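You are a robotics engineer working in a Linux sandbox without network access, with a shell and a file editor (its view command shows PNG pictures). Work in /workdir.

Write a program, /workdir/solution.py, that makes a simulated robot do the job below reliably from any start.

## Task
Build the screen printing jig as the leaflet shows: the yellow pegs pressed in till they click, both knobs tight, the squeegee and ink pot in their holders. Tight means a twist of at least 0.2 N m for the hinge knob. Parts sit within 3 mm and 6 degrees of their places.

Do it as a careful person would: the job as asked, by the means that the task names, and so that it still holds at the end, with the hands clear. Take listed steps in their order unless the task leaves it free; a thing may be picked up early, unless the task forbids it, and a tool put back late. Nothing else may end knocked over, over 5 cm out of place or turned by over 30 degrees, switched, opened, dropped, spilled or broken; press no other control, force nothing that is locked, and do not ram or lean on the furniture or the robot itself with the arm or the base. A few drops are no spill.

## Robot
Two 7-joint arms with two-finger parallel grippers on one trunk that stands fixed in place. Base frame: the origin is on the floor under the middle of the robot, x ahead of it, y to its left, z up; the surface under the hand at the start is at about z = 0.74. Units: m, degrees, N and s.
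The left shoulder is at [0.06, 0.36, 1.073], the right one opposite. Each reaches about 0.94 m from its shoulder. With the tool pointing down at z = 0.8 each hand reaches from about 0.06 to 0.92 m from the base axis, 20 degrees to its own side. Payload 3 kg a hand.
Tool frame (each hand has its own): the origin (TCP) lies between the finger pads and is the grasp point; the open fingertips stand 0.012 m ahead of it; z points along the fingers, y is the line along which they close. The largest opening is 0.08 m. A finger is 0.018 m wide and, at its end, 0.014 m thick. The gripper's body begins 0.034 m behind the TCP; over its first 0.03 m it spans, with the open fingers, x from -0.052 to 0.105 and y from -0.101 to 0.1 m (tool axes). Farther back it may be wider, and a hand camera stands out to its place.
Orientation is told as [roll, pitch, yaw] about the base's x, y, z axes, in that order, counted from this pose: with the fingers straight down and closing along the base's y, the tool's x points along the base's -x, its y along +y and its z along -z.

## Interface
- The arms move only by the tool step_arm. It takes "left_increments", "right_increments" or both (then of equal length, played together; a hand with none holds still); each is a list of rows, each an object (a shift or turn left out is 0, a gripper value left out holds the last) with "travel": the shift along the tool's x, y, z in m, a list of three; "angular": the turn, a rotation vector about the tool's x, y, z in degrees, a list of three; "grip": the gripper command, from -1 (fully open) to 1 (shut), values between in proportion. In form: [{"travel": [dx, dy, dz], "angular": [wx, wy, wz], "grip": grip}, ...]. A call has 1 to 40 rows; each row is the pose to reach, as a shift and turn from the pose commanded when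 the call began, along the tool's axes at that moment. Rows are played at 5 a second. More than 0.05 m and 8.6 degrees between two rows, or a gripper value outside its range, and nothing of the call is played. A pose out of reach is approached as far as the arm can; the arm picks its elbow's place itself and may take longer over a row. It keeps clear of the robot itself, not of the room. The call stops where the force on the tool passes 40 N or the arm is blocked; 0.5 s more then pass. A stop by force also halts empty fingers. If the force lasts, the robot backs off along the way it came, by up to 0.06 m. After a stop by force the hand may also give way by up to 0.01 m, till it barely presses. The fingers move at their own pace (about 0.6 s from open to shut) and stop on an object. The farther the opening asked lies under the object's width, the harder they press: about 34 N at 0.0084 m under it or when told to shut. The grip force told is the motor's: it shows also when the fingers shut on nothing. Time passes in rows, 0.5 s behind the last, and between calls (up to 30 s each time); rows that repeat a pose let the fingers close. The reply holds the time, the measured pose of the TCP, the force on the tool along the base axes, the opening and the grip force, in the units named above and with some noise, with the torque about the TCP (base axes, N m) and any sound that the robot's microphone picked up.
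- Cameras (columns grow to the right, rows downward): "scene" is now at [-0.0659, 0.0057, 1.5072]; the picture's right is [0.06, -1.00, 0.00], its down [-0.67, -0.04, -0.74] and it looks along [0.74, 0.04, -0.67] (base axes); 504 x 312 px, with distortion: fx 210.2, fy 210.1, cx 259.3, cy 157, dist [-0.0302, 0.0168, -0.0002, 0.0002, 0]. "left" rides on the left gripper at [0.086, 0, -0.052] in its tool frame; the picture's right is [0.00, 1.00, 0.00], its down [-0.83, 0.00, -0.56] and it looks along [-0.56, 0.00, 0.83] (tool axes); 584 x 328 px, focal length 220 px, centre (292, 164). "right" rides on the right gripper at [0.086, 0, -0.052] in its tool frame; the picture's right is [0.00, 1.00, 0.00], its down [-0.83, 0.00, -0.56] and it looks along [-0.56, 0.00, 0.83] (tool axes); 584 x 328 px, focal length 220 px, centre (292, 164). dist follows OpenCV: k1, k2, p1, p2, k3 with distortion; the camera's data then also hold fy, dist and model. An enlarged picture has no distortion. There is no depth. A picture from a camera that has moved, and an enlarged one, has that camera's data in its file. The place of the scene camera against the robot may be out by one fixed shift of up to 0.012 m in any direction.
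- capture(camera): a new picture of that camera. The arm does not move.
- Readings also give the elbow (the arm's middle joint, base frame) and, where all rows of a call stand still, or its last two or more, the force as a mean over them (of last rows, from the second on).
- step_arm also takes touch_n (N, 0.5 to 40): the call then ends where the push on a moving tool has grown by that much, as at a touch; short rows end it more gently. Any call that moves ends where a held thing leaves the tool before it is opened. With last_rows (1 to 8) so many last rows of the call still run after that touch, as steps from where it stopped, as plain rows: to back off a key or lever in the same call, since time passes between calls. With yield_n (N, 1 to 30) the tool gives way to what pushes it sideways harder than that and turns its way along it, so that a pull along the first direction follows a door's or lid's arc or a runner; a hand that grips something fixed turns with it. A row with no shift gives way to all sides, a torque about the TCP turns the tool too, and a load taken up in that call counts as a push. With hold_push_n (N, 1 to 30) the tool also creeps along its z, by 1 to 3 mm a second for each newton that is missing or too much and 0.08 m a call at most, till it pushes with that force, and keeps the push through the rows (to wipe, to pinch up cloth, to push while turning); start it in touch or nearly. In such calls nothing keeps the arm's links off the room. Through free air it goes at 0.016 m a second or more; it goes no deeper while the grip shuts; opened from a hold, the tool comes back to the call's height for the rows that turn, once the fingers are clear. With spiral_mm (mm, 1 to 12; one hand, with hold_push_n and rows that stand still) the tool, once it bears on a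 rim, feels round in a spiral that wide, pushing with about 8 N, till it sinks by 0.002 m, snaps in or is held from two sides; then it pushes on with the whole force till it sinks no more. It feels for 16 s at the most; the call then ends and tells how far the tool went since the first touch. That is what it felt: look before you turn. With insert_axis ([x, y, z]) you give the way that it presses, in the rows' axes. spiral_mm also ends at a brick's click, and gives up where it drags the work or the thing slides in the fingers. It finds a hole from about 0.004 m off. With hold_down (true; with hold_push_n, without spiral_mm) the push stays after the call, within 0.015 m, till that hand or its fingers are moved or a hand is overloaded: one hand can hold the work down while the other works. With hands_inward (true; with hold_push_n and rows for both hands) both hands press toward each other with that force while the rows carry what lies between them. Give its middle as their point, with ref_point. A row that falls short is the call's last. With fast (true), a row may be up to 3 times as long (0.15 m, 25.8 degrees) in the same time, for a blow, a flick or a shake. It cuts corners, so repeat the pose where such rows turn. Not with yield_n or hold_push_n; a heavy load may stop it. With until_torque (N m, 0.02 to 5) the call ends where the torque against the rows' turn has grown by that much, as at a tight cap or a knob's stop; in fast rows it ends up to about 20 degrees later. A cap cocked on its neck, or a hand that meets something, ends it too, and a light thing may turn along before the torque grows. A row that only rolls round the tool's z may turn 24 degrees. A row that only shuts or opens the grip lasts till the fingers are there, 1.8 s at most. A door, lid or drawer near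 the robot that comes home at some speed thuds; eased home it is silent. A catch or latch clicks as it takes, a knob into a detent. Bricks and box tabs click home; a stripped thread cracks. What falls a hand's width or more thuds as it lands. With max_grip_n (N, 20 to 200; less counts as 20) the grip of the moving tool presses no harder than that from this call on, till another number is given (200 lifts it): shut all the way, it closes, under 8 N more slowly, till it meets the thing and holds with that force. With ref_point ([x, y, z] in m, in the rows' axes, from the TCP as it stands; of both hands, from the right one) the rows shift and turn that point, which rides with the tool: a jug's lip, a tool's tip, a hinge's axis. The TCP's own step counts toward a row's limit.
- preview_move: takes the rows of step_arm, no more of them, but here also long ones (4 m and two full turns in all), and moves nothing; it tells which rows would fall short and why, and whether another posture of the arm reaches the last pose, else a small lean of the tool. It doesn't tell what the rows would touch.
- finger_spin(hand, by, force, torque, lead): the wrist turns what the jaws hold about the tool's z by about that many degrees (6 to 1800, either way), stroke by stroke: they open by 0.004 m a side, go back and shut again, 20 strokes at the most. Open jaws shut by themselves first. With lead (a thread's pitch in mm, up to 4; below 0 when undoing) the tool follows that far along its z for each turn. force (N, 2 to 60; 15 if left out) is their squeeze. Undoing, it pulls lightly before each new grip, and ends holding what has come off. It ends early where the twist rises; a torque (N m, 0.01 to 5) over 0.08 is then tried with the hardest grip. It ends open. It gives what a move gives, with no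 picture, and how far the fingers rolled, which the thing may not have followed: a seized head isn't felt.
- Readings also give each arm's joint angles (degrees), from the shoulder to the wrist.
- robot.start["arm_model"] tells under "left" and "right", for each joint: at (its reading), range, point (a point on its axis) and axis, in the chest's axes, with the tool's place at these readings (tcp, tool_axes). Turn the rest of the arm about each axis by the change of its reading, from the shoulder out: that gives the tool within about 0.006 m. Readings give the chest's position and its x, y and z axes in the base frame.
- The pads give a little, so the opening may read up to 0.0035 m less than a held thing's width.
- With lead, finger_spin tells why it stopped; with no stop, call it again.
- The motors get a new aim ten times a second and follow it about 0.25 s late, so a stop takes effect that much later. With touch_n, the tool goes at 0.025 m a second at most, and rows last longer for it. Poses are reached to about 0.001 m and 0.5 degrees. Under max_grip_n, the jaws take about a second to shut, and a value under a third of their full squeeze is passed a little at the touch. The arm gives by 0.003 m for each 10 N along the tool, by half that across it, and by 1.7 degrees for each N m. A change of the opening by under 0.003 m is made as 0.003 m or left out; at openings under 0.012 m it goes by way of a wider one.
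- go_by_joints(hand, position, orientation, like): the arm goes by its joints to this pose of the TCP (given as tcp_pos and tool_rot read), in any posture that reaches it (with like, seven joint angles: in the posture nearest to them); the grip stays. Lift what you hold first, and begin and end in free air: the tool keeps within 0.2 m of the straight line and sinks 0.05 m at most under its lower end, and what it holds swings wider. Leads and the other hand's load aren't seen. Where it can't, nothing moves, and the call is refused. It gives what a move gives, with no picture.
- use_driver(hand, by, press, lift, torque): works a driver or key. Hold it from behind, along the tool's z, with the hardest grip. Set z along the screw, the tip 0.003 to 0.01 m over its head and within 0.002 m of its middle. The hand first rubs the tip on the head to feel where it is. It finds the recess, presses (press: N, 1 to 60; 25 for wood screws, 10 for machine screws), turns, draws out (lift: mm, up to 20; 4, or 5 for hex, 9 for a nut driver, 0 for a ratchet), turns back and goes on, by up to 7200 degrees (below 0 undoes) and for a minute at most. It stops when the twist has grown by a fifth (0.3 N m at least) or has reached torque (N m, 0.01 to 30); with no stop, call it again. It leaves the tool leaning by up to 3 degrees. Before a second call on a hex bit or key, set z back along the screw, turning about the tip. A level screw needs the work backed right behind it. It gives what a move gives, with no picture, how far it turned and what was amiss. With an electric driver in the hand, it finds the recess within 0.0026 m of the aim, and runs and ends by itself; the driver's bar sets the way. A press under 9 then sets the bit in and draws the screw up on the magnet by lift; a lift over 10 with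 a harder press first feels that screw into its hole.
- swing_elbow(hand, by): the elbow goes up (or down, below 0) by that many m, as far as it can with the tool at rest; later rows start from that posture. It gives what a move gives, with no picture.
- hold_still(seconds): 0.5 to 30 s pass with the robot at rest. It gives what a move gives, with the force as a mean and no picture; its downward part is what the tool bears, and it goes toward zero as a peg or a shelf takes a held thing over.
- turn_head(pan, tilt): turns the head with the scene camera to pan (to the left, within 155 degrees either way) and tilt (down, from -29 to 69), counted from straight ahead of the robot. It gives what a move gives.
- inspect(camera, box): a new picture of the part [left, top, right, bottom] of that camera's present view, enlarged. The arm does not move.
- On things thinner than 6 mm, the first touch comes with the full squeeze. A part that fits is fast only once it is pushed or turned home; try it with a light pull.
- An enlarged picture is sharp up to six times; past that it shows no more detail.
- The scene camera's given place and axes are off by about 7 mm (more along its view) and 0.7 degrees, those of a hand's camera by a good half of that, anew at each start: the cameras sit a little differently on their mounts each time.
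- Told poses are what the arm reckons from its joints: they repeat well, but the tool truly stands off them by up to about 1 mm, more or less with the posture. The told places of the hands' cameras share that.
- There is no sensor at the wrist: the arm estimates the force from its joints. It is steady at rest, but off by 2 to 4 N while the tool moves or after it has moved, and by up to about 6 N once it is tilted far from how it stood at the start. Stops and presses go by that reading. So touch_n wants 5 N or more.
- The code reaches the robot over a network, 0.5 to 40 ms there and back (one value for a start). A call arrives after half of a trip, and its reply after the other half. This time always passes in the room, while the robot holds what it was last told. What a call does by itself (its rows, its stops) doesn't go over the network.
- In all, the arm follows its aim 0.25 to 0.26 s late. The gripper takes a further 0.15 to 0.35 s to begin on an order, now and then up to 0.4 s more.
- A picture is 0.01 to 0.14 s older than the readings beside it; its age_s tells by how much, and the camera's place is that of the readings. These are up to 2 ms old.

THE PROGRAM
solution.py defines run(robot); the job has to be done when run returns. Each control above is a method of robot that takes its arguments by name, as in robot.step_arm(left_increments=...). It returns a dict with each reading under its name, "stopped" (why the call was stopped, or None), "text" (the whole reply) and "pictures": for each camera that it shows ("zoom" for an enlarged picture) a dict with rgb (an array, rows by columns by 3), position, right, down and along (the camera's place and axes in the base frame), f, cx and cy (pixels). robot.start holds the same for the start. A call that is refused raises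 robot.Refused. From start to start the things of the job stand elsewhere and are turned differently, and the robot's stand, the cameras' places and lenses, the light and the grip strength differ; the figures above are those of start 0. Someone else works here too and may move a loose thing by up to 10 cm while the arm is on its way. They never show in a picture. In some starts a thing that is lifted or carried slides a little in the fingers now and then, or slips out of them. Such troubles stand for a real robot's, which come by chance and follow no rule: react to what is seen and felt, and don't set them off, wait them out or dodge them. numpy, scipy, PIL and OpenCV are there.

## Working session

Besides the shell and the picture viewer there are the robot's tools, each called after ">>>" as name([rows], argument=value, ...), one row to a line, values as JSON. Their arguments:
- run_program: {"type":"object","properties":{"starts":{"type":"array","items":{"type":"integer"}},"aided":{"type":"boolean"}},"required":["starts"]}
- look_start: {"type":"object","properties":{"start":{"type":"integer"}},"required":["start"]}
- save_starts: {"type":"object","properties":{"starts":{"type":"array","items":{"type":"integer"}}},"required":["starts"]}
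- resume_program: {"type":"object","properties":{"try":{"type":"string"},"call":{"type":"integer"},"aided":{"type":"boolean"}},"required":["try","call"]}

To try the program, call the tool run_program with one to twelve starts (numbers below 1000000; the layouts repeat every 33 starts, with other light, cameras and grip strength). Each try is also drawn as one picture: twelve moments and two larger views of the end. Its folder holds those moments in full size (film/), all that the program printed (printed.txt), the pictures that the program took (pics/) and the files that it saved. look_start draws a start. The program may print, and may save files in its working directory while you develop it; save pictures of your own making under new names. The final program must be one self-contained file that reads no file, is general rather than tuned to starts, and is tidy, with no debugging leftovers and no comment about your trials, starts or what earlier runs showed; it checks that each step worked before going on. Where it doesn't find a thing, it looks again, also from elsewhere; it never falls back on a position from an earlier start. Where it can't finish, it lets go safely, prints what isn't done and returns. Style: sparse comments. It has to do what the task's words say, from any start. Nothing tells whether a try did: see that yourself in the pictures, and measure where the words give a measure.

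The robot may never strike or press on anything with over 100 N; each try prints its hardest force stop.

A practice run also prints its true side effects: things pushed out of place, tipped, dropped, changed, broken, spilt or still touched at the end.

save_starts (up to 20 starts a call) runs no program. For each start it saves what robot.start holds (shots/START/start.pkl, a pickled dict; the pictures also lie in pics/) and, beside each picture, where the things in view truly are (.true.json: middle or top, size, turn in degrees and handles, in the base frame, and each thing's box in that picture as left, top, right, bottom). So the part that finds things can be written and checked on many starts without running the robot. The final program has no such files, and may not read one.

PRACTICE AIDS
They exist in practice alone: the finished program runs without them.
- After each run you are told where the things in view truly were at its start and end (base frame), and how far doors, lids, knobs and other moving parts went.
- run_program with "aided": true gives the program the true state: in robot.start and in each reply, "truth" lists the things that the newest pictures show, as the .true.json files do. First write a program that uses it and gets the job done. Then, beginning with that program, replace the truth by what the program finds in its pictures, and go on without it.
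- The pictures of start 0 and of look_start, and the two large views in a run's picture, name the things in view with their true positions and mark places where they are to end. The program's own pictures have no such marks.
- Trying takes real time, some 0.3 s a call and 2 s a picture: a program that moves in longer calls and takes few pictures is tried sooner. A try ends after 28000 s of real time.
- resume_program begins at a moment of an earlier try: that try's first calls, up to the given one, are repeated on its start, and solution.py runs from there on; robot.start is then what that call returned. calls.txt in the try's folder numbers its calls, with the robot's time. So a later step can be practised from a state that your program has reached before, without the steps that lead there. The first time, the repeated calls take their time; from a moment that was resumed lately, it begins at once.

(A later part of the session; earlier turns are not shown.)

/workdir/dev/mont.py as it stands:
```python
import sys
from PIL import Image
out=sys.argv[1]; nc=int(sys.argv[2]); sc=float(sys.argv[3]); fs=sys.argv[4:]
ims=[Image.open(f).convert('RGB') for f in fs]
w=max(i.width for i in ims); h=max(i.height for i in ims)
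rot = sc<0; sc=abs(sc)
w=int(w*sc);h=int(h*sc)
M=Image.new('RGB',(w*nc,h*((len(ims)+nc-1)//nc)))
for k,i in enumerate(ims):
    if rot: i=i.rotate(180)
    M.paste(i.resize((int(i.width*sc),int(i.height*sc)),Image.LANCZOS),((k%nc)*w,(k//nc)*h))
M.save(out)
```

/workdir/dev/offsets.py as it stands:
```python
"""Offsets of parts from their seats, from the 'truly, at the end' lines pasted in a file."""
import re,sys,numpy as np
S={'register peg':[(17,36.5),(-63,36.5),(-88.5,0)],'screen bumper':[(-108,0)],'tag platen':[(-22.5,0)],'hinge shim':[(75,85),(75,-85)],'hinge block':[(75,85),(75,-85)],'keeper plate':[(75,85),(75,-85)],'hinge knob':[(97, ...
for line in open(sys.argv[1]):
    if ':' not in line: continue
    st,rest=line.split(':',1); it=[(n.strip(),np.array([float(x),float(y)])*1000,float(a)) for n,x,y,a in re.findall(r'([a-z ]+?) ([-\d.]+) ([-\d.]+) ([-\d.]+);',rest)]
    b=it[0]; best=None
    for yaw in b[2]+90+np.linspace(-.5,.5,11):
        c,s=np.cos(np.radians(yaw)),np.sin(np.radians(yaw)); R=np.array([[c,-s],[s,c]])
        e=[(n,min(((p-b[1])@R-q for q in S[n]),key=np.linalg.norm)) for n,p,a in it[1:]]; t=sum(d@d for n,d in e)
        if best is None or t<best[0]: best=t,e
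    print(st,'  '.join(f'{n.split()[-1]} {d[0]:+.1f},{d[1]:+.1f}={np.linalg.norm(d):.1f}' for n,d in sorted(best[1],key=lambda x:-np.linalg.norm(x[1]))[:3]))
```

>>> run_program(starts=[69,70,71,73,74,75,76])

```text
start 69: the program ran to its end; ended at 1450 s after 640 calls; force stops 0; side effects: none; picture: runs/040_start69/film.png
truly, at the start (base frame, m): printing jig base middle [0.732, -0.1, 0.771], turned -90.0 degrees; screen bumper middle [0.753, -0.421, 0.761], turned -37.0 degrees; tag platen middle [0.816, -0.527, 0.755], turned -122.0 degrees; hinge shim middle [0.629, 0.329, 0.754], turned -116.0 degrees; hinge block middle [0.632, 0.249, 0.759], turned -91.0 degrees; keeper plate middle [0.631, 0.196, 0.759], turned -91.0 degrees; hinge shim middle [0.627, -0.451, 0.76], turned -90.0 degrees; hinge block middle [0.638, -0.387, 0.759], turned -72.0 degrees; keeper plate middle [0.682, -0.27, 0.751], turned -22.0 degrees; tag screen middle [0.805, 0.185, 0.756], turned -91.0 degrees; tag squeegee middle [0.869, -0.39, 0.757], turned -65.0 degrees; sealed ink pot middle [0.645, 0.07, 0.77], turned -173.0 degrees; register peg middle [0.76, -0.266, 0.755], turned 24.0 degrees; register peg middle [0.689, -0.481, 0.755], turned -115.0 degrees; register peg middle [0.695, -0.407, 0.755], turned -169.0 degrees; hinge knob middle [0.631, 0.137, 0.757], turned -91.0 degrees
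truly, at the end (base frame, m): printing jig base middle [0.729, -0.103, 0.771], turned -91.0 degrees; screen bumper middle [0.621, -0.101, 0.759], turned -37.0 degrees; hinge shim middle [0.804, -0.019, 0.759], turned 90.0 degrees; hinge block middle [0.805, -0.018, 0.774], turned -90.0 degrees; keeper plate middle [0.804, -0.018, 0.788], turned -90.0 degrees; hinge shim middle [0.802, -0.189, 0.759], turned -91.0 degrees; hinge block middle [0.803, -0.189, 0.774], turned -91.0 degrees; keeper plate middle [0.802, -0.189, 0.788], turned 89.0 degrees; tag screen middle [0.713, -0.103, 0.78], turned -91.0 degrees; tag squeegee middle [0.833, -0.103, 0.784], turned -91.0 degrees; sealed ink pot middle [0.647, -0.193, 0.777], turned 158.0 degrees; register peg middle [0.666, -0.066, 0.759], turned -77.0 degrees; hinge knob middle [0.827, -0.019, 0.8], turned -117.0 degrees; hinge knob middle [0.825, -0.189, 0.8], turned -98.0 degrees; small yellow t-shirt middle [0.697, 0.508, 0.775], its own corners (two of the hem, then the upper outer ends) [[0.619, 0.501, 0.745], [0.691, 0.511, 0.745], [0.748, 0.407, 0.745], [0.643, 0.583, 0.745]], the middle of its top edge [0.782, 0.483, 0.749], 21% lying open; jig fittings board middle [0.742, -0.395, 0.755], turned -90.0 degrees
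The jig is built.

start 70: the program ran to its end; ended at 1566 s after 717 calls; force stops 0; side effects: none; picture: runs/040_start70/film.png
truly, at the start (base frame, m): printing jig base middle [0.782, -0.15, 0.771], turned -90.0 degrees; screen bumper middle [0.793, -0.435, 0.761], turned 71.0 degrees; tag platen middle [0.895, -0.58, 0.755], turned 124.0 degrees; hinge shim middle [0.821, 0.274, 0.752], turned 99.0 degrees; hinge block middle [0.728, 0.236, 0.759], turned 177.0 degrees; keeper plate middle [0.695, 0.174, 0.751], turned -91.0 degrees; hinge shim middle [0.689, -0.593, 0.751], turned 14.0 degrees; hinge block middle [0.677, -0.448, 0.759], turned -90.0 degrees; keeper plate middle [0.677, -0.395, 0.759], turned -90.0 degrees; tag screen middle [0.865, 0.14, 0.756], turned -89.0 degrees; tag squeegee middle [0.885, -0.47, 0.757], turned 56.0 degrees; sealed ink pot middle [0.695, 0.025, 0.77], turned -89.0 degrees; register peg middle [0.772, -0.335, 0.763], turned -90.0 degrees; register peg middle [0.735, -0.388, 0.755], turned 54.0 degrees; register peg middle [0.813, -0.4, 0.755], turned 178.0 degrees; hinge knob middle [0.73, 0.092, 0.757], turned -21.0 degrees
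truly, at the end (base frame, m): printing jig base middle [0.777, -0.144, 0.771], turned -88.0 degrees; screen bumper middle [0.669, -0.147, 0.759], turned 45.0 degrees; tag platen middle [0.755, -0.146, 0.762], turned 92.0 degrees; hinge shim middle [0.85, -0.056, 0.759], turned -88.0 degrees; hinge block middle [0.85, -0.056, 0.774], turned 92.0 degrees; keeper plate middle [0.849, -0.056, 0.788], turned -88.0 degrees; hinge shim middle [0.855, -0.226, 0.759], turned 92.0 degrees; hinge block middle [0.856, -0.226, 0.774], turned -88.0 degrees; keeper plate middle [0.856, -0.226, 0.788], turned -88.0 degrees; tag screen middle [0.762, -0.145, 0.78], turned -88.0 degrees; tag squeegee middle [0.881, -0.141, 0.784], turned 92.0 degrees; sealed ink pot middle [0.7, -0.237, 0.777], turned -71.0 degrees; register peg middle [0.793, -0.107, 0.758], turned -73.0 degrees; register peg middle [0.689, -0.147, 0.759], turned -58.0 degrees; register peg middle [0.713, -0.11, 0.758], turned -41.0 degrees; hinge knob middle [0.871, -0.056, 0.8], turned -36.0 degrees
Setback: the shim is not where it was.
Setback: the shim has gone from its place.
The jig is built.

start 71: the program ran to its end; ended at 1527 s after 668 calls; force stops 0; side effects: none; picture: runs/040_start71/film.png
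truly, at the start (base frame, m): printing jig base middle [0.732, -0.05, 0.771], turned -90.0 degrees; screen bumper middle [0.723, -0.421, 0.756], turned -2.0 degrees; tag platen middle [0.819, -0.493, 0.755], turned -119.0 degrees; hinge shim middle [0.626, 0.364, 0.76], turned -91.0 degrees; hinge block middle [0.625, 0.311, 0.759], turned -91.0 degrees; keeper plate middle [0.667, 0.247, 0.751], turned -2.0 degrees; hinge shim middle [0.624, -0.473, 0.752], turned -45.0 degrees; hinge block middle [0.619, -0.342, 0.759], turned -92.0 degrees; keeper plate middle [0.621, -0.289, 0.759], turned -92.0 degrees; tag screen middle [0.797, 0.246, 0.756], turned -91.0 degrees; tag squeegee middle [0.755, -0.337, 0.761], turned 76.0 degrees; sealed ink pot middle [0.624, 0.115, 0.77], turned -100.0 degrees; register peg middle [0.697, -0.237, 0.755], turned -21.0 degrees; register peg middle [0.678, -0.306, 0.755], turned 40.0 degrees; register peg middle [0.714, -0.333, 0.763], turned -92.0 degrees; hinge knob middle [0.755, 0.386, 0.757], turned -8.0 degrees
truly, at the end (base frame, m): printing jig base middle [0.726, -0.05, 0.771], turned -89.0 degrees; screen bumper middle [0.619, -0.051, 0.76], turned -116.0 degrees; hinge shim middle [0.801, 0.036, 0.759], turned -89.0 degrees; hinge block middle [0.801, 0.036, 0.774], turned -89.0 degrees; keeper plate middle [0.8, 0.036, 0.788], turned 91.0 degrees; hinge shim middle [0.802, -0.134, 0.759], turned -89.0 degrees; hinge block middle [0.803, -0.134, 0.774], turned -89.0 degrees; keeper plate middle [0.802, -0.134, 0.788], turned -89.0 degrees; tag screen middle [0.71, -0.05, 0.78], turned -89.0 degrees; tag squeegee middle [0.831, -0.049, 0.784], turned -89.0 degrees; sealed ink pot middle [0.647, -0.141, 0.777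], turned -111.0 degrees; register peg middle [0.638, -0.051, 0.758], turned 70.0 degrees; hinge knob middle [0.822, 0.036, 0.8], turned -78.0 degrees; hinge knob middle [0.824, -0.134, 0.8], turned -112.0 degrees; small yellow t-shirt middle [0.697, 0.558, 0.775], its own corners (two of the hem, then the upper outer ends) [[0.619, 0.551, 0.745], [0.691, 0.561, 0.745], [0.748, 0.457, 0.745], [0.643, 0.633, 0.745]], the middle of its top edge [0.782, 0.533, 0.749], 21% lying open; jig fittings board middle [0.734, -0.343, 0.755], turned -92.0 degrees
Setback: the platen slipped out.
The jig is built.

start 73: the program ran to its end; ended at 1542 s after 697 calls; force stops 0; side effects: none; picture: runs/040_start73/film.png
truly, at the start (base frame, m): printing jig base middle [0.782, -0.15, 0.771], turned -90.0 degrees; screen bumper middle [0.804, -0.413, 0.761], turned -30.0 degrees; tag platen middle [0.852, -0.592, 0.755], turned 93.0 degrees; hinge shim middle [0.684, 0.262, 0.76], turned -90.0 degrees; hinge block middle [0.684, 0.209, 0.759], turned -90.0 degrees; keeper plate middle [0.684, 0.156, 0.759], turned -90.0 degrees; hinge shim middle [0.674, -0.506, 0.76], turned -88.0 degrees; hinge block middle [0.672, -0.453, 0.759], turned -88.0 degrees; keeper plate middle [0.738, -0.584, 0.751], turned 25.0 degrees; tag screen middle [0.853, 0.126, 0.756], turned -90.0 degrees; tag squeegee middle [0.918, -0.441, 0.775], turned 111.0 degrees; sealed ink pot middle [0.681, 0.012, 0.77], turned 127.0 degrees; register peg middle [0.723, -0.338, 0.755], turned -42.0 degrees; register peg middle [0.773, -0.527, 0.755], turned 15.0 degrees; register peg middle [0.812, -0.523, 0.755], turned -27.0 degrees; hinge knob middle [0.705, 0.109, 0.757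], turned -133.0 degrees
truly, at the end (base frame, m): printing jig base middle [0.777, -0.15, 0.771], turned -89.0 degrees; screen bumper middle [0.669, -0.151, 0.759], turned -54.0 degrees; hinge shim middle [0.852, -0.064, 0.759], turned -89.0 degrees; hinge block middle [0.852, -0.064, 0.774], turned -89.0 degrees; keeper plate middle [0.851, -0.064, 0.788], turned -90.0 degrees; hinge shim middle [0.853, -0.234, 0.759], turned -89.0 degrees; hinge block middle [0.853, -0.234, 0.774], turned -89.0 degrees; keeper plate middle [0.853, -0.234, 0.788], turned -89.0 degrees; tag screen middle [0.761, -0.151, 0.78], turned -90.0 degrees; tag squeegee middle [0.881, -0.149, 0.784], turned 91.0 degrees; sealed ink pot middle [0.697, -0.241, 0.777], turned 149.0 degrees; register peg middle [0.689, -0.151, 0.759], turned 125.0 degrees; hinge knob middle [0.873, -0.064, 0.8], turned -151.0 degrees; hinge knob middle [0.875, -0.234, 0.8], turned -123.0 degrees; small yellow t-shirt middle [0.747, 0.458, 0.775], its own corners (two of the hem, then the upper outer ends) [[0.669, 0.451, 0.745], [0.741, 0.461, 0.745], [0.797, 0.357, 0.745], [0.693, 0.533, 0.745]], the middle of its top edge [0.832, 0.433, 0.749], 21% lying open; jig fittings board middle [0.787, -0.447, 0.755], turned -88.0 degrees
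Setback: the peg is not home in its seat.
Setback: the block slipped out.
The jig is built.

start 74: the program ran to its end; ended at 1366 s after 613 calls; force stops 0; side effects: none; picture: runs/040_start74/film.png
truly, at the start (base frame, m): printing jig base middle [0.782, -0.1, 0.771], turned -90.0 degrees; tag platen middle [0.867, -0.443, 0.755], turned 62.0 degrees; hinge shim middle [0.685, 0.319, 0.76], turned -91.0 degrees; hinge block middle [0.684, 0.266, 0.759], turned -91.0 degrees; keeper plate middle [0.683, 0.213, 0.759], turned -91.0 degrees; hinge shim middle [0.728, -0.533, 0.752], turned 30.0 degrees; hinge block middle [0.817, -0.544, 0.758], turned -28.0 degrees; keeper plate middle [0.727, -0.263, 0.751], turned -12.0 degrees; tag screen middle [0.856, 0.2, 0.756], turned -91.0 degrees; tag squeegee middle [0.874, -0.265, 0.775], turned -179.0 degrees; sealed ink pot middle [0.713, 0.094, 0.77], turned 13.0 degrees; register peg middle [0.799, -0.29, 0.755], turned -90.0 degrees; hinge knob middle [0.719, 0.163, 0.757], turned 93.0 degrees; hinge knob middle [0.676, -0.445, 0.757], turned -173.0 degrees; screen board middle [0.798, 0.201, 0.748], turned -91.0 degrees; small yellow t-shirt middle [0.747, 0.508, 0.775], its own corners (two of the hem, then the upper outer ends) [[0.669, 0.501, 0.745], [0.741, 0.511, 0.745], [0.798, 0.407, 0.745], [0.693, 0.583, 0.745]], the middle of its top edge [0.832, 0.483, 0.749], 21% lying open
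truly, at the end (base frame, m): printing jig base middle [0.776, -0.098, 0.771], turned -89.0 degrees; screen bumper middle [0.668, -0.101, 0.759], turned -174.0 degrees; tag platen middle [0.754, -0.098, 0.762], turned 91.0 degrees; hinge shim middle [0.85, -0.012, 0.759], turned -89.0 degrees; hinge block middle [0.849, -0.011, 0.774], turned -89.0 degrees; keeper plate middle [0.85, -0.011, 0.788], turned -89.0 degrees; hinge shim middle [0.854, -0.181, 0.759], turned -89.0 degrees; hinge block middle [0.853, -0.181, 0.774], turned 91.0 degrees; keeper plate middle [0.853, -0.181, 0.788], turned -89.0 degrees; tag screen middle [0.759, -0.1, 0.78], turned -89.0 degrees; tag squeegee middle [0.881, -0.095, 0.784], turned -89.0 degrees; sealed ink pot middle [0.698, -0.19, 0.777], turned 0.0 degrees; register peg middle [0.688, -0.1, 0.759], turned 173.0 degrees; hinge knob middle [0.871, -0.011, 0.8], turned 88.0 degrees; hinge knob middle [0.875, -0.181, 0.8], turned 174.0 degrees; small yellow t-shirt middle [0.747, 0.508, 0.775], its own corners (two of the hem, then the upper outer ends) [[0.669, 0.501, 0.745], [0.741, 0.511, 0.745], [0.798, 0.407, 0.745], [0.693, 0.583, 0.745]], the middle of its top edge [0.832, 0.483, 0.749], 21% lying open
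The jig is built.

start 75: the program ran to its end; ended at 1521 s after 707 calls; force stops 0; side effects: none; picture: runs/040_start75/film.png
truly, at the start (base frame, m): printing jig base middle [0.732, -0.1, 0.771], turned -90.0 degrees; screen bumper middle [0.691, -0.415, 0.761], turned -103.0 degrees; tag platen middle [0.825, -0.456, 0.755], turned 93.0 degrees; hinge shim middle [0.632, 0.156, 0.752], turned 119.0 degrees; hinge block middle [0.647, 0.237, 0.759], turned 149.0 degrees; keeper plate middle [0.751, 0.335, 0.751], turned 96.0 degrees; hinge shim middle [0.771, -0.536, 0.752], turned 1.0 degrees; hinge block middle [0.631, -0.522, 0.759], turned 124.0 degrees; keeper plate middle [0.652, -0.284, 0.751], turned -6.0 degrees; tag screen middle [0.801, 0.195, 0.756], turned -90.0 degrees; tag squeegee middle [0.868, -0.324, 0.775], turned -160.0 degrees; sealed ink pot middle [0.627, 0.085, 0.77], turned -90.0 degrees; register peg middle [0.751, -0.282, 0.755], turned -61.0 degrees; register peg middle [0.765, -0.327, 0.755], turned 30.0 degrees; register peg middle [0.703, -0.471, 0.755], turned 41.0 degrees; hinge knob middle [0.695, 0.071, 0.757], turned 100.0 degrees
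truly, at the end (base frame, m): printing jig base middle [0.725, -0.097, 0.771], turned -89.0 degrees; screen bumper middle [0.617, -0.1, 0.759], turned -101.0 degrees; tag platen middle [0.703, -0.098, 0.762], turned 91.0 degrees; hinge shim middle [0.799, -0.011, 0.759], turned 91.0 degrees; hinge block middle [0.799, -0.011, 0.774], turned -88.0 degrees; keeper plate middle [0.799, -0.01, 0.788], turned -89.0 degrees; hinge shim middle [0.803, -0.181, 0.759], turned -89.0 degrees; hinge block middle [0.803, -0.181, 0.774], turned 91.0 degrees; keeper plate middle [0.803, -0.181, 0.788], turned -88.0 degrees; tag screen middle [0.709, -0.098, 0.78], turned -89.0 degrees; tag squeegee middle [0.83, -0.095, 0.784], turned -89.0 degrees; sealed ink pot middle [0.647, -0.19, 0.777], turned -102.0 degrees; register peg middle [0.637, -0.099, 0.759], turned -139.0 degrees; register peg middle [0.662, -0.062, 0.759], turned 8.0 degrees; hinge knob middle [0.82, -0.01, 0.8], turned 86.0 degrees; hinge knob middle [0.824, -0.18, 0.8], turned 174.0 degrees
Setback: the peg slipped out.
Setback: the keeper slipped out.
Setback: the keeper has gone from its place.
The jig is built.

start 76: the program ran to its end; ended at 1420 s after 640 calls; force stops 0; side effects: none; picture: runs/040_start76/film.png
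truly, at the start (base frame, m): printing jig base middle [0.732, -0.05, 0.771], turned -90.0 degrees; screen bumper middle [0.743, -0.394, 0.761], turned 96.0 degrees; tag platen middle [0.878, -0.477, 0.755], turned -98.0 degrees; hinge shim middle [0.635, 0.346, 0.76], turned -86.0 degrees; hinge block middle [0.639, 0.293, 0.759], turned -86.0 degrees; keeper plate middle [0.642, 0.24, 0.759], turned -86.0 degrees; hinge shim middle [0.627, -0.401, 0.76], turned -90.0 degrees; hinge block middle [0.627, -0.348, 0.759], turned -90.0 degrees; keeper plate middle [0.626, -0.479, 0.751], turned 101.0 degrees; tag screen middle [0.816, 0.243, 0.756], turned -86.0 degrees; tag squeegee middle [0.869, -0.316, 0.775], turned -15.0 degrees; sealed ink pot middle [0.682, 0.109, 0.77], turned 179.0 degrees; register peg middle [0.752, -0.216, 0.755], turned 46.0 degrees; register peg middle [0.688, -0.251, 0.755], turned 128.0 degrees; register peg middle [0.743, -0.317, 0.755], turned 96.0 degrees; hinge knob middle [0.646, 0.181, 0.757], turned -86.0 degrees
truly, at the end (base frame, m): printing jig base middle [0.726, -0.047, 0.771], turned -87.0 degrees; screen bumper middle [0.618, -0.051, 0.759], turned 52.0 degrees; hinge shim middle [0.797, 0.042, 0.759], turned -87.0 degrees; hinge block middle [0.797, 0.042, 0.774], turned -87.0 degrees; keeper plate middle [0.796, 0.042, 0.788], turned -87.0 degrees; hinge shim middle [0.804, -0.128, 0.759], turned -88.0 degrees; hinge block middle [0.805, -0.128, 0.774], turned -87.0 degrees; keeper plate middle [0.804, -0.128, 0.788], turned 93.0 degrees; tag screen middle [0.709, -0.048, 0.78], turned -87.0 degrees; tag squeegee middle [0.83, -0.041, 0.784], turned 93.0 degrees; sealed ink pot middle [0.65, -0.141, 0.777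], turned 155.0 degrees; register peg middle [0.741, -0.009, 0.758], turned -48.0 degrees; hinge knob middle [0.819, 0.043, 0.8], turned -110.0 degrees; hinge knob middle [0.826, -0.127, 0.8], turned 24.0 degrees; small yellow t-shirt middle [0.697, 0.558, 0.775], its own corners (two of the hem, then the upper outer ends) [[0.619, 0.551, 0.745], [0.691, 0.561, 0.745], [0.748, 0.457, 0.745], [0.643, 0.633, 0.745]], the middle of its top edge [0.782, 0.533, 0.749], 21% lying open; jig fittings board middle [0.742, -0.345, 0.755], turned -90.0 degrees
The jig is built.
```

```bash
cd /workdir; cmp solution.py /tmp/final_v4.py && echo "solution.py is v4"; ls -d runs/04*; tail -n 5 runs/040_*/printed.txt
cat > /tmp/ends4.txt <<'EOF'
69: base .729 -.103 -91; screen bumper .621 -.101 0; hinge shim .804 -.019 0; hinge block .805 -.018 0; keeper plate .804 -.018 0; hinge shim .802 -.189 0; hinge block .803 -.189 0; keeper plate .802 -.189 0; tag screen .713 -.103 0; tag squeegee .833 -.103 0; sealed ink pot .647 -.193 0; register peg .666 -.066 0; hinge knob .827 -.019 0; hinge knob .825 -.189 0;
70: base .777 -.144 -88; screen bumper .669 -.147 0; tag platen .755 -.146 0; hinge shim .85 -.056 0; hinge block .85 -.056 0; keeper plate .849 -.056 0; hinge shim .855 -.226 0; hinge block .856 -.226 0; keeper plate .856 -.226 0; tag screen .762 -.145 0; tag squeegee .881 -.141 0; sealed ink pot .7 -.237 0; register peg .793 -.107 0; register peg .689 -.147 0; register peg .713 -.11 0; hinge knob .871 -.056 0;
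71: base .726 -.05 -89; screen bumper .619 -.051 0; hinge shim .801 .036 0; hinge block .801 .036 0; keeper plate .8 .036 0; hinge shim .802 -.134 0; hinge block .803 -.134 0; keeper plate .802 -.134 0; tag screen .71 -.05 0; tag squeegee .831 -.049 0; sealed ink pot .647 -.141 0; register peg .638 -.051 0; hinge knob .822 .036 0; hinge knob .824 -.134 0;
73: base .777 -.15 -89; screen bumper .669 -.151 0; hinge shim .852 -.064 0; hinge block .852 -.064 0; keeper plate .851 -.064 0; hinge shim .853 -.234 0; hinge block .853 -.234 0; keeper plate .853 -.234 0; tag screen .761 -.151 0; tag squeegee .881 -.149 0; sealed ink pot .697 -.241 0; register peg .689 -.151 0; hinge knob .873 -.064 0; hinge knob .875 -.234 0;
74: base .776 -.098 -89; screen bumper .668 -.101 0; tag platen .754 -.098 0; hinge shim .85 -.012 0; hinge block .849 -.011 0; keeper plate .85 -.011 0; hinge shim .854 -.181 0; hinge block .853 -.181 0; keeper plate .853 -.181 0; tag screen .759 -.1 0; tag squeegee .881 -.095 0; sealed ink pot .698 -.19 0; register peg .688 -.1 0; hinge knob .871 -.011 0; hinge knob .875 -.181 0;
75: base .725 -.097 -89; screen bumper .617 -.1 0; tag platen .703 -.098 0; hinge shim .799 -.011 0; hinge block .799 -.011 0; keeper plate .799 -.01 0; hinge shim .803 -.181 0; hinge block .803 -.181 0; keeper plate .803 -.181 0; tag screen .709 -.098 0; tag squeegee .83 -.095 0; sealed ink pot .647 -.19 0; register peg .637 -.099 0; register peg .662 -.062 0; hinge knob .82 -.01 0; hinge knob .824 -.18 0;
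76: base .726 -.047 -87; screen bumper .618 -.051 0; hinge shim .797 .042 0; hinge block .797 .042 0; keeper plate .796 .042 0; hinge shim .804 -.128 0; hinge block .805 -.128 0; keeper plate .804 -.128 0; tag screen .709 -.048 0; tag squeegee .83 -.041 0; sealed ink pot .65 -.141 0; register peg .741 -.009 0; hinge knob .819 .043 0; hinge knob .826 -.127 0;
EOF
python3 dev/offsets.py /tmp/ends4.txt
python3 dev/mont.py /tmp/m.jpg 3 -1.0 $(for s in 69 70 71 73 74 75 76; do ls runs/040_start$s/pics/*_zoom.png | sort -t/ -k4 -n | tail -1; done)
```

```text
solution.py is v4
runs/040_start69
runs/040_start70
runs/040_start71
runs/040_start73
runs/040_start74
runs/040_start75
runs/040_start76
==> runs/040_start69/printed.txt <==
The jig is built.

==> runs/040_start70/printed.txt <==
Setback: the shim is not where it was.
Setback: the shim has gone from its place.
The jig is built.

==> runs/040_start71/printed.txt <==
Setback: the platen slipped out.
The jig is built.

==> runs/040_start73/printed.txt <==
Setback: the peg is not home in its seat.
Setback: the block slipped out.
The jig is built.

==> runs/040_start74/printed.txt <==
The jig is built.

==> runs/040_start75/printed.txt <==
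Setback: the peg slipped out.
Setback: the keeper slipped out.
Setback: the keeper has gone from its place.
The jig is built.

==> runs/040_start76/printed.txt <==
The jig is built.
69 squeegee -1.0,+1.1=1.5  plate -0.9,+0.8=1.2  shim -1.1,-0.2=1.1
70 screen +1.5,-0.5=1.5  platen +0.4,-1.2=1.3  squeegee -1.0,-0.6=1.1
71 block +1.1,+0.2=1.1  bumper +1.0,+0.1=1.0  shim +0.9,+0.2=0.9
73 pot -0.8,+0.7=1.1  squeegee -1.0,+0.1=1.0  screen +0.5,-0.9=1.0
74 screen -0.5,-1.6=1.7  shim +0.9,-0.7=1.2  shim +1.1,+0.3=1.1
75 shim +1.2,-0.6=1.4  block +1.2,-0.6=1.4  plate +1.2,-0.6=1.4
76 squeegee -0.8,+1.1=1.4  bumper -0.1,+1.1=1.1  plate -0.9,+0.6=1.1
```

View /tmp/m.jpg

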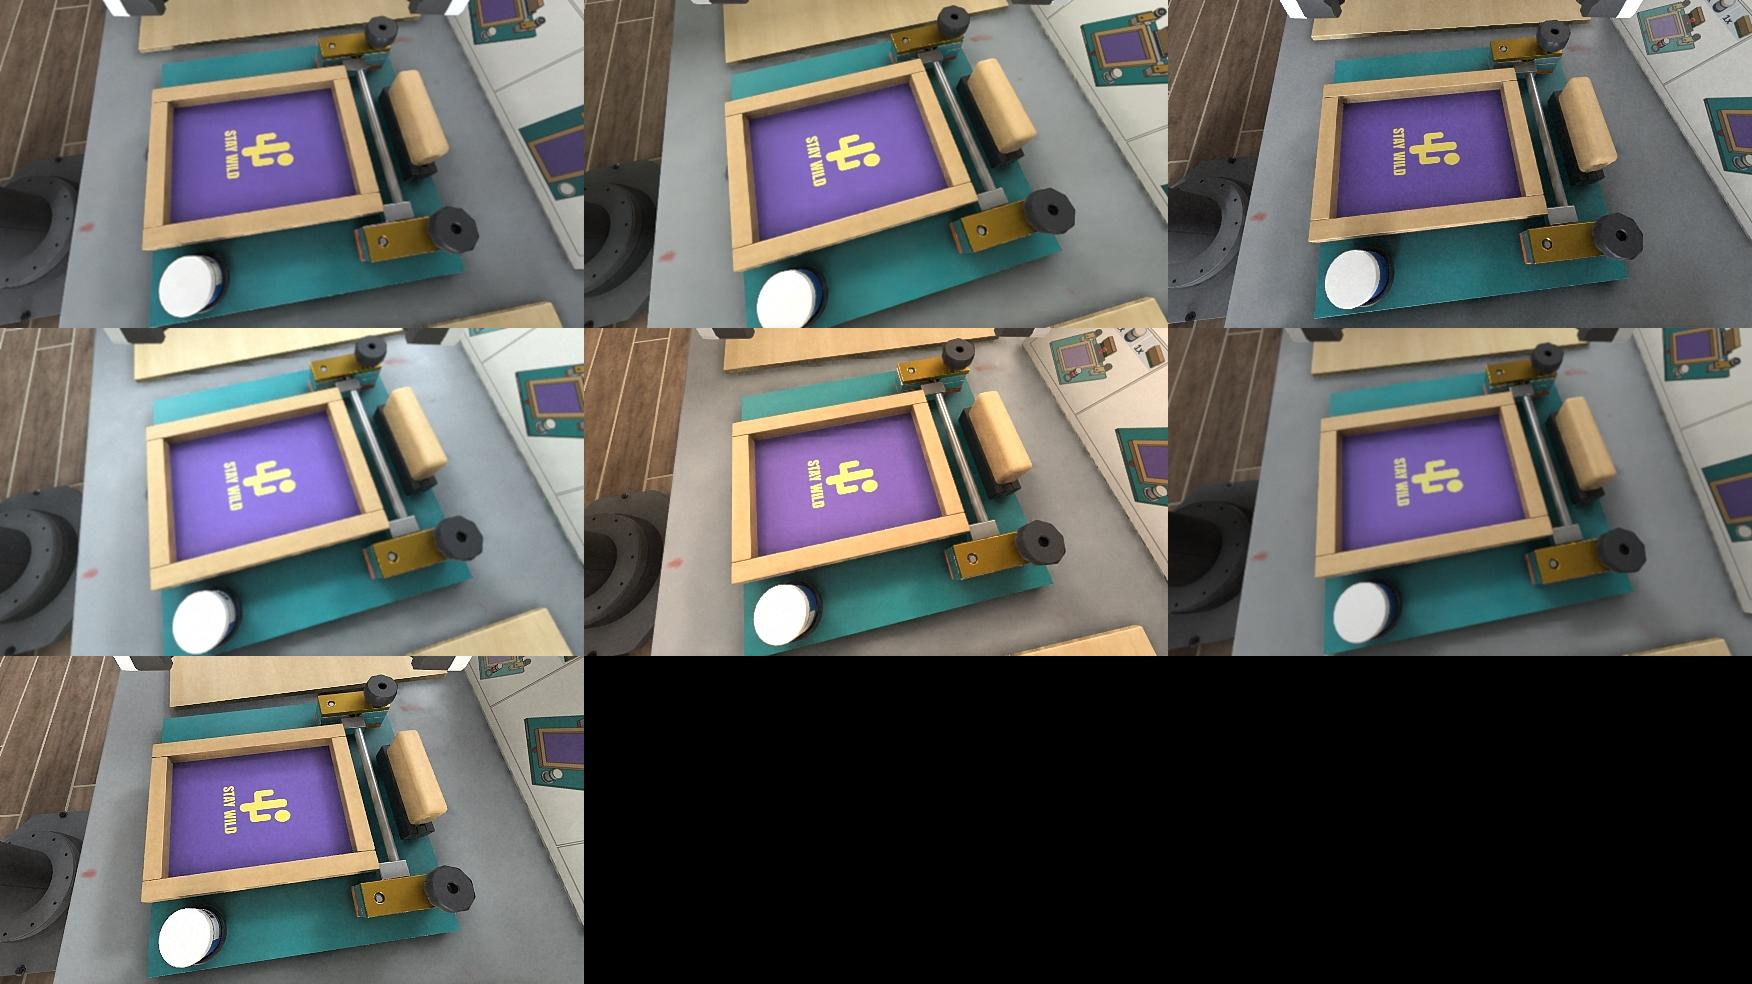

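>>> run_program(starts=[77,78,79,80,81,82,83])

```text
start 77: the program ran to its end; ended at 1514 s after 700 calls; force stops 0; side effects: none; picture: runs/041_start77/film.png
truly, at the start (base frame, m): printing jig base middle [0.732, -0.05, 0.771], turned -90.0 degrees; screen bumper middle [0.764, -0.307, 0.761], turned -55.0 degrees; tag platen middle [0.803, -0.372, 0.755], turned -90.0 degrees; hinge shim middle [0.627, 0.36, 0.76], turned -90.0 degrees; hinge block middle [0.627, 0.307, 0.759], turned -90.0 degrees; keeper plate middle [0.621, 0.228, 0.756], turned -144.0 degrees; hinge shim middle [0.627, -0.401, 0.76], turned -90.0 degrees; hinge block middle [0.627, -0.348, 0.759], turned -90.0 degrees; keeper plate middle [0.75, -0.212, 0.751], turned -139.0 degrees; tag screen middle [0.797, 0.24, 0.756], turned 93.0 degrees; tag squeegee middle [0.876, -0.531, 0.75], turned 32.0 degrees; sealed ink pot middle [0.627, 0.135, 0.77], turned -90.0 degrees; register peg middle [0.619, -0.439, 0.755], turned -96.0 degrees; register peg middle [0.68, -0.39, 0.755], turned -140.0 degrees; register peg middle [0.722, -0.335, 0.763], turned -90.0 degrees; hinge knob middle [0.69, 0.373, 0.757], turned 96.0 degrees
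truly, at the end (base frame, m): printing jig base middle [0.727, -0.052, 0.771], turned -90.0 degrees; screen bumper middle [0.619, -0.051, 0.759], turned -105.0 degrees; tag platen middle [0.705, -0.052, 0.762], turned -90.0 degrees; hinge shim middle [0.803, 0.034, 0.759], turned -90.0 degrees; hinge block middle [0.803, 0.033, 0.774], turned -90.0 degrees; keeper plate middle [0.803, 0.034, 0.788], turned 90.0 degrees; hinge shim middle [0.803, -0.137, 0.759], turned -90.0 degrees; hinge block middle [0.803, -0.136, 0.774], turned -90.0 degrees; keeper plate middle [0.802, -0.136, 0.788], turned -90.0 degrees; tag screen middle [0.711, -0.052, 0.78], turned -90.0 degrees; tag squeegee middle [0.832, -0.052, 0.784], turned 90.0 degrees; sealed ink pot middle [0.647, -0.142, 0.777], turned 153.0 degrees; hinge knob middle [0.824, 0.033, 0.8], turned 25.0 degrees; hinge knob middle [0.824, -0.137, 0.8], turned -114.0 degrees; small yellow t-shirt middle [0.697, 0.558, 0.775], its own corners (two of the hem, then the upper outer ends) [[0.619, 0.551, 0.745], [0.691, 0.561, 0.745], [0.748, 0.457, 0.745], [0.643, 0.633, 0.745]], the middle of its top edge [0.782, 0.533, 0.749], 21% lying open; jig fittings board middle [0.742, -0.345, 0.755], turned -90.0 degrees
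Setback: the keeper slipped out.
Setback: the keeper slipped out.
The jig is built.

start 78: the program ran to its end; ended at 1477 s after 672 calls; force stops 0; side effects: none; picture: runs/041_start78/film.png
truly, at the start (base frame, m): printing jig base middle [0.732, 0.05, 0.771], turned -90.0 degrees; screen bumper middle [0.722, -0.285, 0.764], turned -90.0 degrees; tag platen middle [0.879, -0.322, 0.755], turned 44.0 degrees; hinge shim middle [0.627, 0.46, 0.76], turned -90.0 degrees; hinge block middle [0.627, 0.407, 0.759], turned -90.0 degrees; keeper plate middle [0.668, 0.308, 0.751], turned 171.0 degrees; hinge shim middle [0.653, -0.393, 0.751], turned -54.0 degrees; hinge block middle [0.627, -0.248, 0.759], turned -90.0 degrees; keeper plate middle [0.624, -0.111, 0.751], turned -138.0 degrees; tag screen middle [0.821, 0.378, 0.756], turned -17.0 degrees; tag squeegee middle [0.812, -0.185, 0.777], turned -90.0 degrees; sealed ink pot middle [0.621, 0.264, 0.77], turned 6.0 degrees; register peg middle [0.763, -0.124, 0.755], turned 151.0 degrees; register peg middle [0.687, -0.168, 0.755], turned -52.0 degrees; register peg middle [0.752, -0.213, 0.755], turned -49.0 degrees; hinge knob middle [0.684, 0.219, 0.757], turned -92.0 degrees
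truly, at the end (base frame, m): printing jig base middle [0.726, 0.046, 0.771], turned -92.0 degrees; screen bumper middle [0.618, 0.05, 0.759], turned -140.0 degrees; tag platen middle [0.703, 0.048, 0.762], turned -92.0 degrees; hinge shim middle [0.804, 0.129, 0.759], turned -92.0 degrees; hinge block middle [0.803, 0.129, 0.774], turned -92.0 degrees; keeper plate middle [0.803, 0.129, 0.788], turned -92.0 degrees; hinge shim middle [0.798, -0.041, 0.759], turned 88.0 degrees; hinge block middle [0.798, -0.04, 0.774], turned -92.0 degrees; keeper plate middle [0.798, -0.041, 0.788], turned -92.0 degrees; tag screen middle [0.709, 0.047, 0.78], turned -92.0 degrees; tag squeegee middle [0.83, 0.043, 0.784], turned -92.0 degrees; sealed ink pot middle [0.643, -0.042, 0.777], turned -41.0 degrees; register peg middle [0.744, 0.082, 0.758], turned -172.0 degrees; register peg middle [0.664, 0.085, 0.759], turned -85.0 degrees; register peg middle [0.637, 0.049, 0.758], turned 154.0 degrees; hinge knob middle [0.825, 0.128, 0.8], turned -104.0 degrees
Setback: the platen slipped out.
Setback: the block is not where it was.
The jig is built.

start 79: the program ran to its end; ended at 1354 s after 609 calls; force stops 0; side effects: none; picture: runs/041_start79/film.png
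truly, at the start (base frame, m): printing jig base middle [0.732, -0.05, 0.771], turned -90.0 degrees; screen bumper middle [0.767, -0.344, 0.761], turned 47.0 degrees; tag platen middle [0.842, -0.397, 0.755], turned 161.0 degrees; hinge shim middle [0.655, 0.385, 0.752], turned 97.0 degrees; hinge block middle [0.62, 0.331, 0.759], turned -63.0 degrees; keeper plate middle [0.694, 0.114, 0.751], turned 78.0 degrees; hinge shim middle [0.627, -0.392, 0.76], turned -93.0 degrees; hinge block middle [0.651, -0.317, 0.759], turned -107.0 degrees; keeper plate middle [0.627, -0.227, 0.751], turned 173.0 degrees; tag screen middle [0.801, 0.245, 0.756], turned -90.0 degrees; tag squeegee middle [0.866, -0.283, 0.757], turned 87.0 degrees; sealed ink pot middle [0.627, 0.135, 0.77], turned -90.0 degrees; register peg middle [0.767, -0.235, 0.755], turned 86.0 degrees; register peg middle [0.696, -0.443, 0.755], turned 93.0 degrees; register peg middle [0.748, -0.386, 0.755], turned -50.0 degrees; hinge knob middle [0.669, 0.188, 0.757], turned -110.0 degrees
truly, at the end (base frame, m): printing jig base middle [0.725, -0.048, 0.771], turned -88.0 degrees; screen bumper middle [0.617, -0.052, 0.759], turned 9.0 degrees; hinge shim middle [0.798, 0.039, 0.759], turned -88.0 degrees; hinge block middle [0.797, 0.039, 0.774], turned -88.0 degrees; keeper plate middle [0.797, 0.039, 0.788], turned 92.0 degrees; hinge shim middle [0.803, -0.131, 0.759], turned -88.0 degrees; hinge block middle [0.803, -0.131, 0.774], turned -88.0 degrees; keeper plate middle [0.803, -0.131, 0.788], turned 92.0 degrees; tag screen middle [0.708, -0.049, 0.78], turned -88.0 degrees; tag squeegee middle [0.829, -0.045, 0.784], turned 92.0 degrees; sealed ink pot middle [0.648, -0.141, 0.777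], turned -110.0 degrees; hinge knob middle [0.819, 0.04, 0.8], turned -118.0 degrees; hinge knob middle [0.825, -0.13, 0.8], turned 118.0 degrees; small yellow t-shirt middle [0.697, 0.558, 0.775], its own corners (two of the hem, then the upper outer ends) [[0.619, 0.551, 0.745], [0.691, 0.561, 0.745], [0.748, 0.457, 0.745], [0.643, 0.633, 0.745]], the middle of its top edge [0.782, 0.533, 0.749], 21% lying open; shirt tote middle [0.802, 0.545, 0.77], turned -90.0 degrees; jig fittings board middle [0.744, -0.341, 0.755], turned -93.0 degrees
The jig is built.

start 80: the program ran to its end; ended at 1319 s after 594 calls; force stops 1, the hardest at 40 N; side effects: none; picture: runs/041_start80/film.png
truly, at the start (base frame, m): printing jig base middle [0.732, -0.1, 0.771], turned -90.0 degrees; screen bumper middle [0.712, -0.461, 0.761], turned -124.0 degrees; tag platen middle [0.845, -0.513, 0.755], turned -124.0 degrees; hinge shim middle [0.641, 0.31, 0.759], turned 89.0 degrees; hinge block middle [0.623, 0.25, 0.759], turned -90.0 degrees; keeper plate middle [0.623, 0.197, 0.759], turned -90.0 degrees; hinge shim middle [0.693, -0.526, 0.752], turned 7.0 degrees; hinge block middle [0.627, -0.398, 0.759], turned -90.0 degrees; keeper plate middle [0.63, -0.488, 0.751], turned -157.0 degrees; tag screen middle [0.838, 0.241, 0.756], turned -3.0 degrees; tag squeegee middle [0.866, -0.33, 0.775], turned 92.0 degrees; sealed ink pot middle [0.717, 0.094, 0.77], turned -126.0 degrees; register peg middle [0.695, -0.26, 0.755], turned -2.0 degrees; register peg middle [0.697, -0.334, 0.755], turned -156.0 degrees; register peg middle [0.722, -0.385, 0.763], turned -90.0 degrees; hinge knob middle [0.699, 0.2, 0.757], turned 85.0 degrees
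truly, at the end (base frame, m): printing jig base middle [0.727, -0.1, 0.771], turned -90.0 degrees; screen bumper middle [0.619, -0.1, 0.759], turned -168.0 degrees; hinge shim middle [0.802, -0.015, 0.759], turned -90.0 degrees; hinge block middle [0.802, -0.015, 0.774], turned -90.0 degrees; keeper plate middle [0.802, -0.014, 0.788], turned -90.0 degrees; hinge shim middle [0.802, -0.185, 0.759], turned -90.0 degrees; hinge block middle [0.803, -0.184, 0.774], turned -90.0 degrees; keeper plate middle [0.803, -0.184, 0.788], turned -90.0 degrees; tag screen middle [0.711, -0.1, 0.78], turned -90.0 degrees; tag squeegee middle [0.832, -0.099, 0.784], turned 90.0 degrees; sealed ink pot middle [0.648, -0.19, 0.777], turned -151.0 degrees; register peg middle [0.664, -0.064, 0.759], turned -72.0 degrees; register peg middle [0.639, -0.1, 0.758], turned -23.0 degrees; hinge knob middle [0.824, -0.014, 0.8], turned 66.0 degrees; hinge knob middle [0.825, -0.184, 0.8], turned -124.0 degrees; small yellow t-shirt middle [0.696, 0.508, 0.775], its own corners (two of the hem, then the upper outer ends) [[0.619, 0.501, 0.745], [0.691, 0.511, 0.745], [0.747, 0.407, 0.745], [0.642, 0.583, 0.745]], the middle of its top edge [0.781, 0.484, 0.749], 21% lying open
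Setback: the platen is not where it was.
Setback: the platen has gone from its place.
The jig is built.

start 81: the program ran to its end; ended at 1378 s after 616 calls; force stops 0; side effects: none; picture: runs/041_start81/film.png
truly, at the start (base frame, m): printing jig base middle [0.732, 0.05, 0.771], turned -90.0 degrees; screen bumper middle [0.722, -0.285, 0.764], turned -90.0 degrees; tag platen middle [0.84, -0.283, 0.755], turned -114.0 degrees; hinge shim middle [0.631, 0.384, 0.756], turned 20.0 degrees; hinge block middle [0.677, 0.271, 0.759], turned 82.0 degrees; keeper plate middle [0.774, 0.21, 0.751], turned -83.0 degrees; hinge shim middle [0.628, -0.35, 0.752], turned 79.0 degrees; hinge block middle [0.627, -0.248, 0.759], turned -90.0 degrees; keeper plate middle [0.627, -0.195, 0.759], turned -90.0 degrees; tag screen middle [0.826, 0.338, 0.756], turned -88.0 degrees; tag squeegee middle [0.871, -0.163, 0.775], turned 174.0 degrees; sealed ink pot middle [0.641, 0.214, 0.77], turned 32.0 degrees; register peg middle [0.749, -0.387, 0.755], turned -171.0 degrees; register peg middle [0.682, -0.225, 0.755], turned 6.0 degrees; register peg middle [0.755, -0.255, 0.755], turned 94.0 degrees; hinge knob middle [0.685, 0.338, 0.757], turned 75.0 degrees
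truly, at the end (base frame, m): printing jig base middle [0.729, 0.05, 0.771], turned -91.0 degrees; screen bumper middle [0.621, 0.05, 0.759], turned -138.0 degrees; tag platen middle [0.707, 0.051, 0.762], turned -91.0 degrees; hinge shim middle [0.804, 0.135, 0.759], turned -91.0 degrees; hinge block middle [0.804, 0.134, 0.774], turned 90.0 degrees; keeper plate middle [0.805, 0.134, 0.788], turned -91.0 degrees; hinge shim middle [0.803, -0.036, 0.759], turned 90.0 degrees; hinge block middle [0.803, -0.036, 0.774], turned -91.0 degrees; keeper plate middle [0.803, -0.036, 0.788], turned -91.0 degrees; tag screen middle [0.712, 0.05, 0.78], turned -91.0 degrees; tag squeegee middle [0.833, 0.049, 0.784], turned -90.0 degrees; sealed ink pot middle [0.647, -0.04, 0.777], turned 10.0 degrees; register peg middle [0.746, 0.086, 0.759], turned -102.0 degrees; register peg middle [0.64, 0.051, 0.759], turned -169.0 degrees; register peg middle [0.666, 0.087, 0.758], turned -88.0 degrees; hinge knob middle [0.827, 0.134, 0.8], turned 48.0 degrees
The jig is built.

start 82: the program ran to its end; ended at 1466 s after 681 calls; force stops 0; side effects: none; picture: runs/041_start82/film.png
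truly, at the start (base frame, m): printing jig base middle [0.782, -0.1, 0.771], turned -90.0 degrees; screen bumper middle [0.749, -0.427, 0.761], turned -61.0 degrees; tag platen middle [0.868, -0.433, 0.755], turned -111.0 degrees; hinge shim middle [0.677, 0.31, 0.76], turned -90.0 degrees; hinge block middle [0.677, 0.257, 0.759], turned -90.0 degrees; keeper plate middle [0.677, 0.204, 0.759], turned -90.0 degrees; hinge shim middle [0.687, -0.529, 0.752], turned 55.0 degrees; hinge block middle [0.677, -0.398, 0.759], turned -90.0 degrees; keeper plate middle [0.677, -0.345, 0.759], turned -90.0 degrees; tag screen middle [0.892, 0.227, 0.756], turned -88.0 degrees; tag squeegee middle [0.862, -0.335, 0.777], turned -90.0 degrees; sealed ink pot middle [0.684, 0.069, 0.77], turned -51.0 degrees; register peg middle [0.776, -0.522, 0.755], turned 164.0 degrees; register peg middle [0.707, -0.418, 0.755], turned 78.0 degrees; register peg middle [0.751, -0.469, 0.755], turned -116.0 degrees; hinge knob middle [0.714, 0.158, 0.757], turned 64.0 degrees
truly, at the end (base frame, m): printing jig base middle [0.776, -0.101, 0.771], turned -90.0 degrees; screen bumper middle [0.668, -0.101, 0.759], turned -89.0 degrees; tag platen middle [0.754, -0.1, 0.762], turned -89.0 degrees; hinge shim middle [0.851, -0.015, 0.759], turned -90.0 degrees; hinge block middle [0.851, -0.014, 0.774], turned -89.0 degrees; keeper plate middle [0.851, -0.015, 0.788], turned -90.0 degrees; hinge shim middle [0.852, -0.185, 0.759], turned 90.0 degrees; hinge block middle [0.852, -0.184, 0.774], turned -90.0 degrees; keeper plate middle [0.852, -0.185, 0.788], turned -90.0 degrees; tag screen middle [0.76, -0.1, 0.78], turned -90.0 degrees; tag squeegee middle [0.88, -0.1, 0.784],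 turned -90.0 degrees; sealed ink pot middle [0.696, -0.192, 0.777], turned -46.0 degrees; hinge knob middle [0.873, -0.015, 0.8], turned 137.0 degrees; hinge knob middle [0.874, -0.185, 0.8], turned -74.0 degrees; small yellow t-shirt middle [0.747, 0.508, 0.775], its own corners (two of the hem, then the upper outer ends) [[0.669, 0.501, 0.745], [0.741, 0.511, 0.745], [0.798, 0.407, 0.745], [0.693, 0.583, 0.745]], the middle of its top edge [0.832, 0.483, 0.749], 21% lying open
Setback: the knob is not where it was.
Setback: the knob has gone from its place.
The jig is built.

start 83: the program ran to its end; ended at 1421 s after 644 calls; force stops 0; side effects: none; picture: runs/041_start83/film.png
truly, at the start (base frame, m): printing jig base middle [0.732, -0.15, 0.771], turned -90.0 degrees; screen bumper middle [0.696, -0.522, 0.761], turned 2.0 degrees; tag platen middle [0.875, -0.482, 0.755], turned -131.0 degrees; hinge shim middle [0.634, 0.261, 0.76], turned -90.0 degrees; hinge block middle [0.72, 0.278, 0.759], turned -108.0 degrees; keeper plate middle [0.633, 0.155, 0.759], turned -90.0 degrees; hinge shim middle [0.767, -0.327, 0.752], turned -131.0 degrees; hinge block middle [0.627, -0.448, 0.759], turned -90.0 degrees; keeper plate middle [0.627, -0.395, 0.759], turned -90.0 degrees; tag screen middle [0.81, 0.106, 0.756], turned -73.0 degrees; tag squeegee middle [0.777, -0.445, 0.775], turned -114.0 degrees; sealed ink pot middle [0.646, 0.012, 0.77], turned 48.0 degrees; register peg middle [0.637, -0.571, 0.755], turned -22.0 degrees; register peg middle [0.735, -0.522, 0.755], turned -170.0 degrees; register peg middle [0.693, -0.48, 0.755], turned -36.0 degrees; hinge knob middle [0.633, 0.096, 0.757], turned -90.0 degrees
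truly, at the end (base frame, m): printing jig base middle [0.727, -0.148, 0.771], turned -89.0 degrees; screen bumper middle [0.619, -0.15, 0.759], turned -24.0 degrees; tag platen middle [0.705, -0.149, 0.762], turned -89.0 degrees; hinge shim middle [0.801, -0.062, 0.759], turned -89.0 degrees; hinge block middle [0.801, -0.062, 0.774], turned 91.0 degrees; keeper plate middle [0.801, -0.062, 0.788], turned -89.0 degrees; hinge shim middle [0.803, -0.232, 0.759], turned 91.0 degrees; hinge block middle [0.803, -0.232, 0.774], turned -89.0 degrees; keeper plate middle [0.803, -0.232, 0.788], turned -89.0 degrees; tag screen middle [0.71, -0.148, 0.78], turned -89.0 degrees; tag squeegee middle [0.832, -0.147, 0.784], turned -89.0 degrees; sealed ink pot middle [0.648, -0.24, 0.777], turned 58.0 degrees; hinge knob middle [0.823, -0.062, 0.8], turned -114.0 degrees; hinge knob middle [0.825, -0.232, 0.8], turned 40.0 degrees; small yellow t-shirt middle [0.697, 0.458, 0.775], its own corners (two of the hem, then the upper outer ends) [[0.619, 0.451, 0.745], [0.691, 0.461, 0.745], [0.747, 0.357, 0.745], [0.643, 0.533, 0.745]], the middle of its top edge [0.782, 0.433, 0.749], 21% lying open; jig fittings board middle [0.742, -0.445, 0.755], turned -90.0 degrees
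Setback: the peg has gone from its place.
The jig is built.
```

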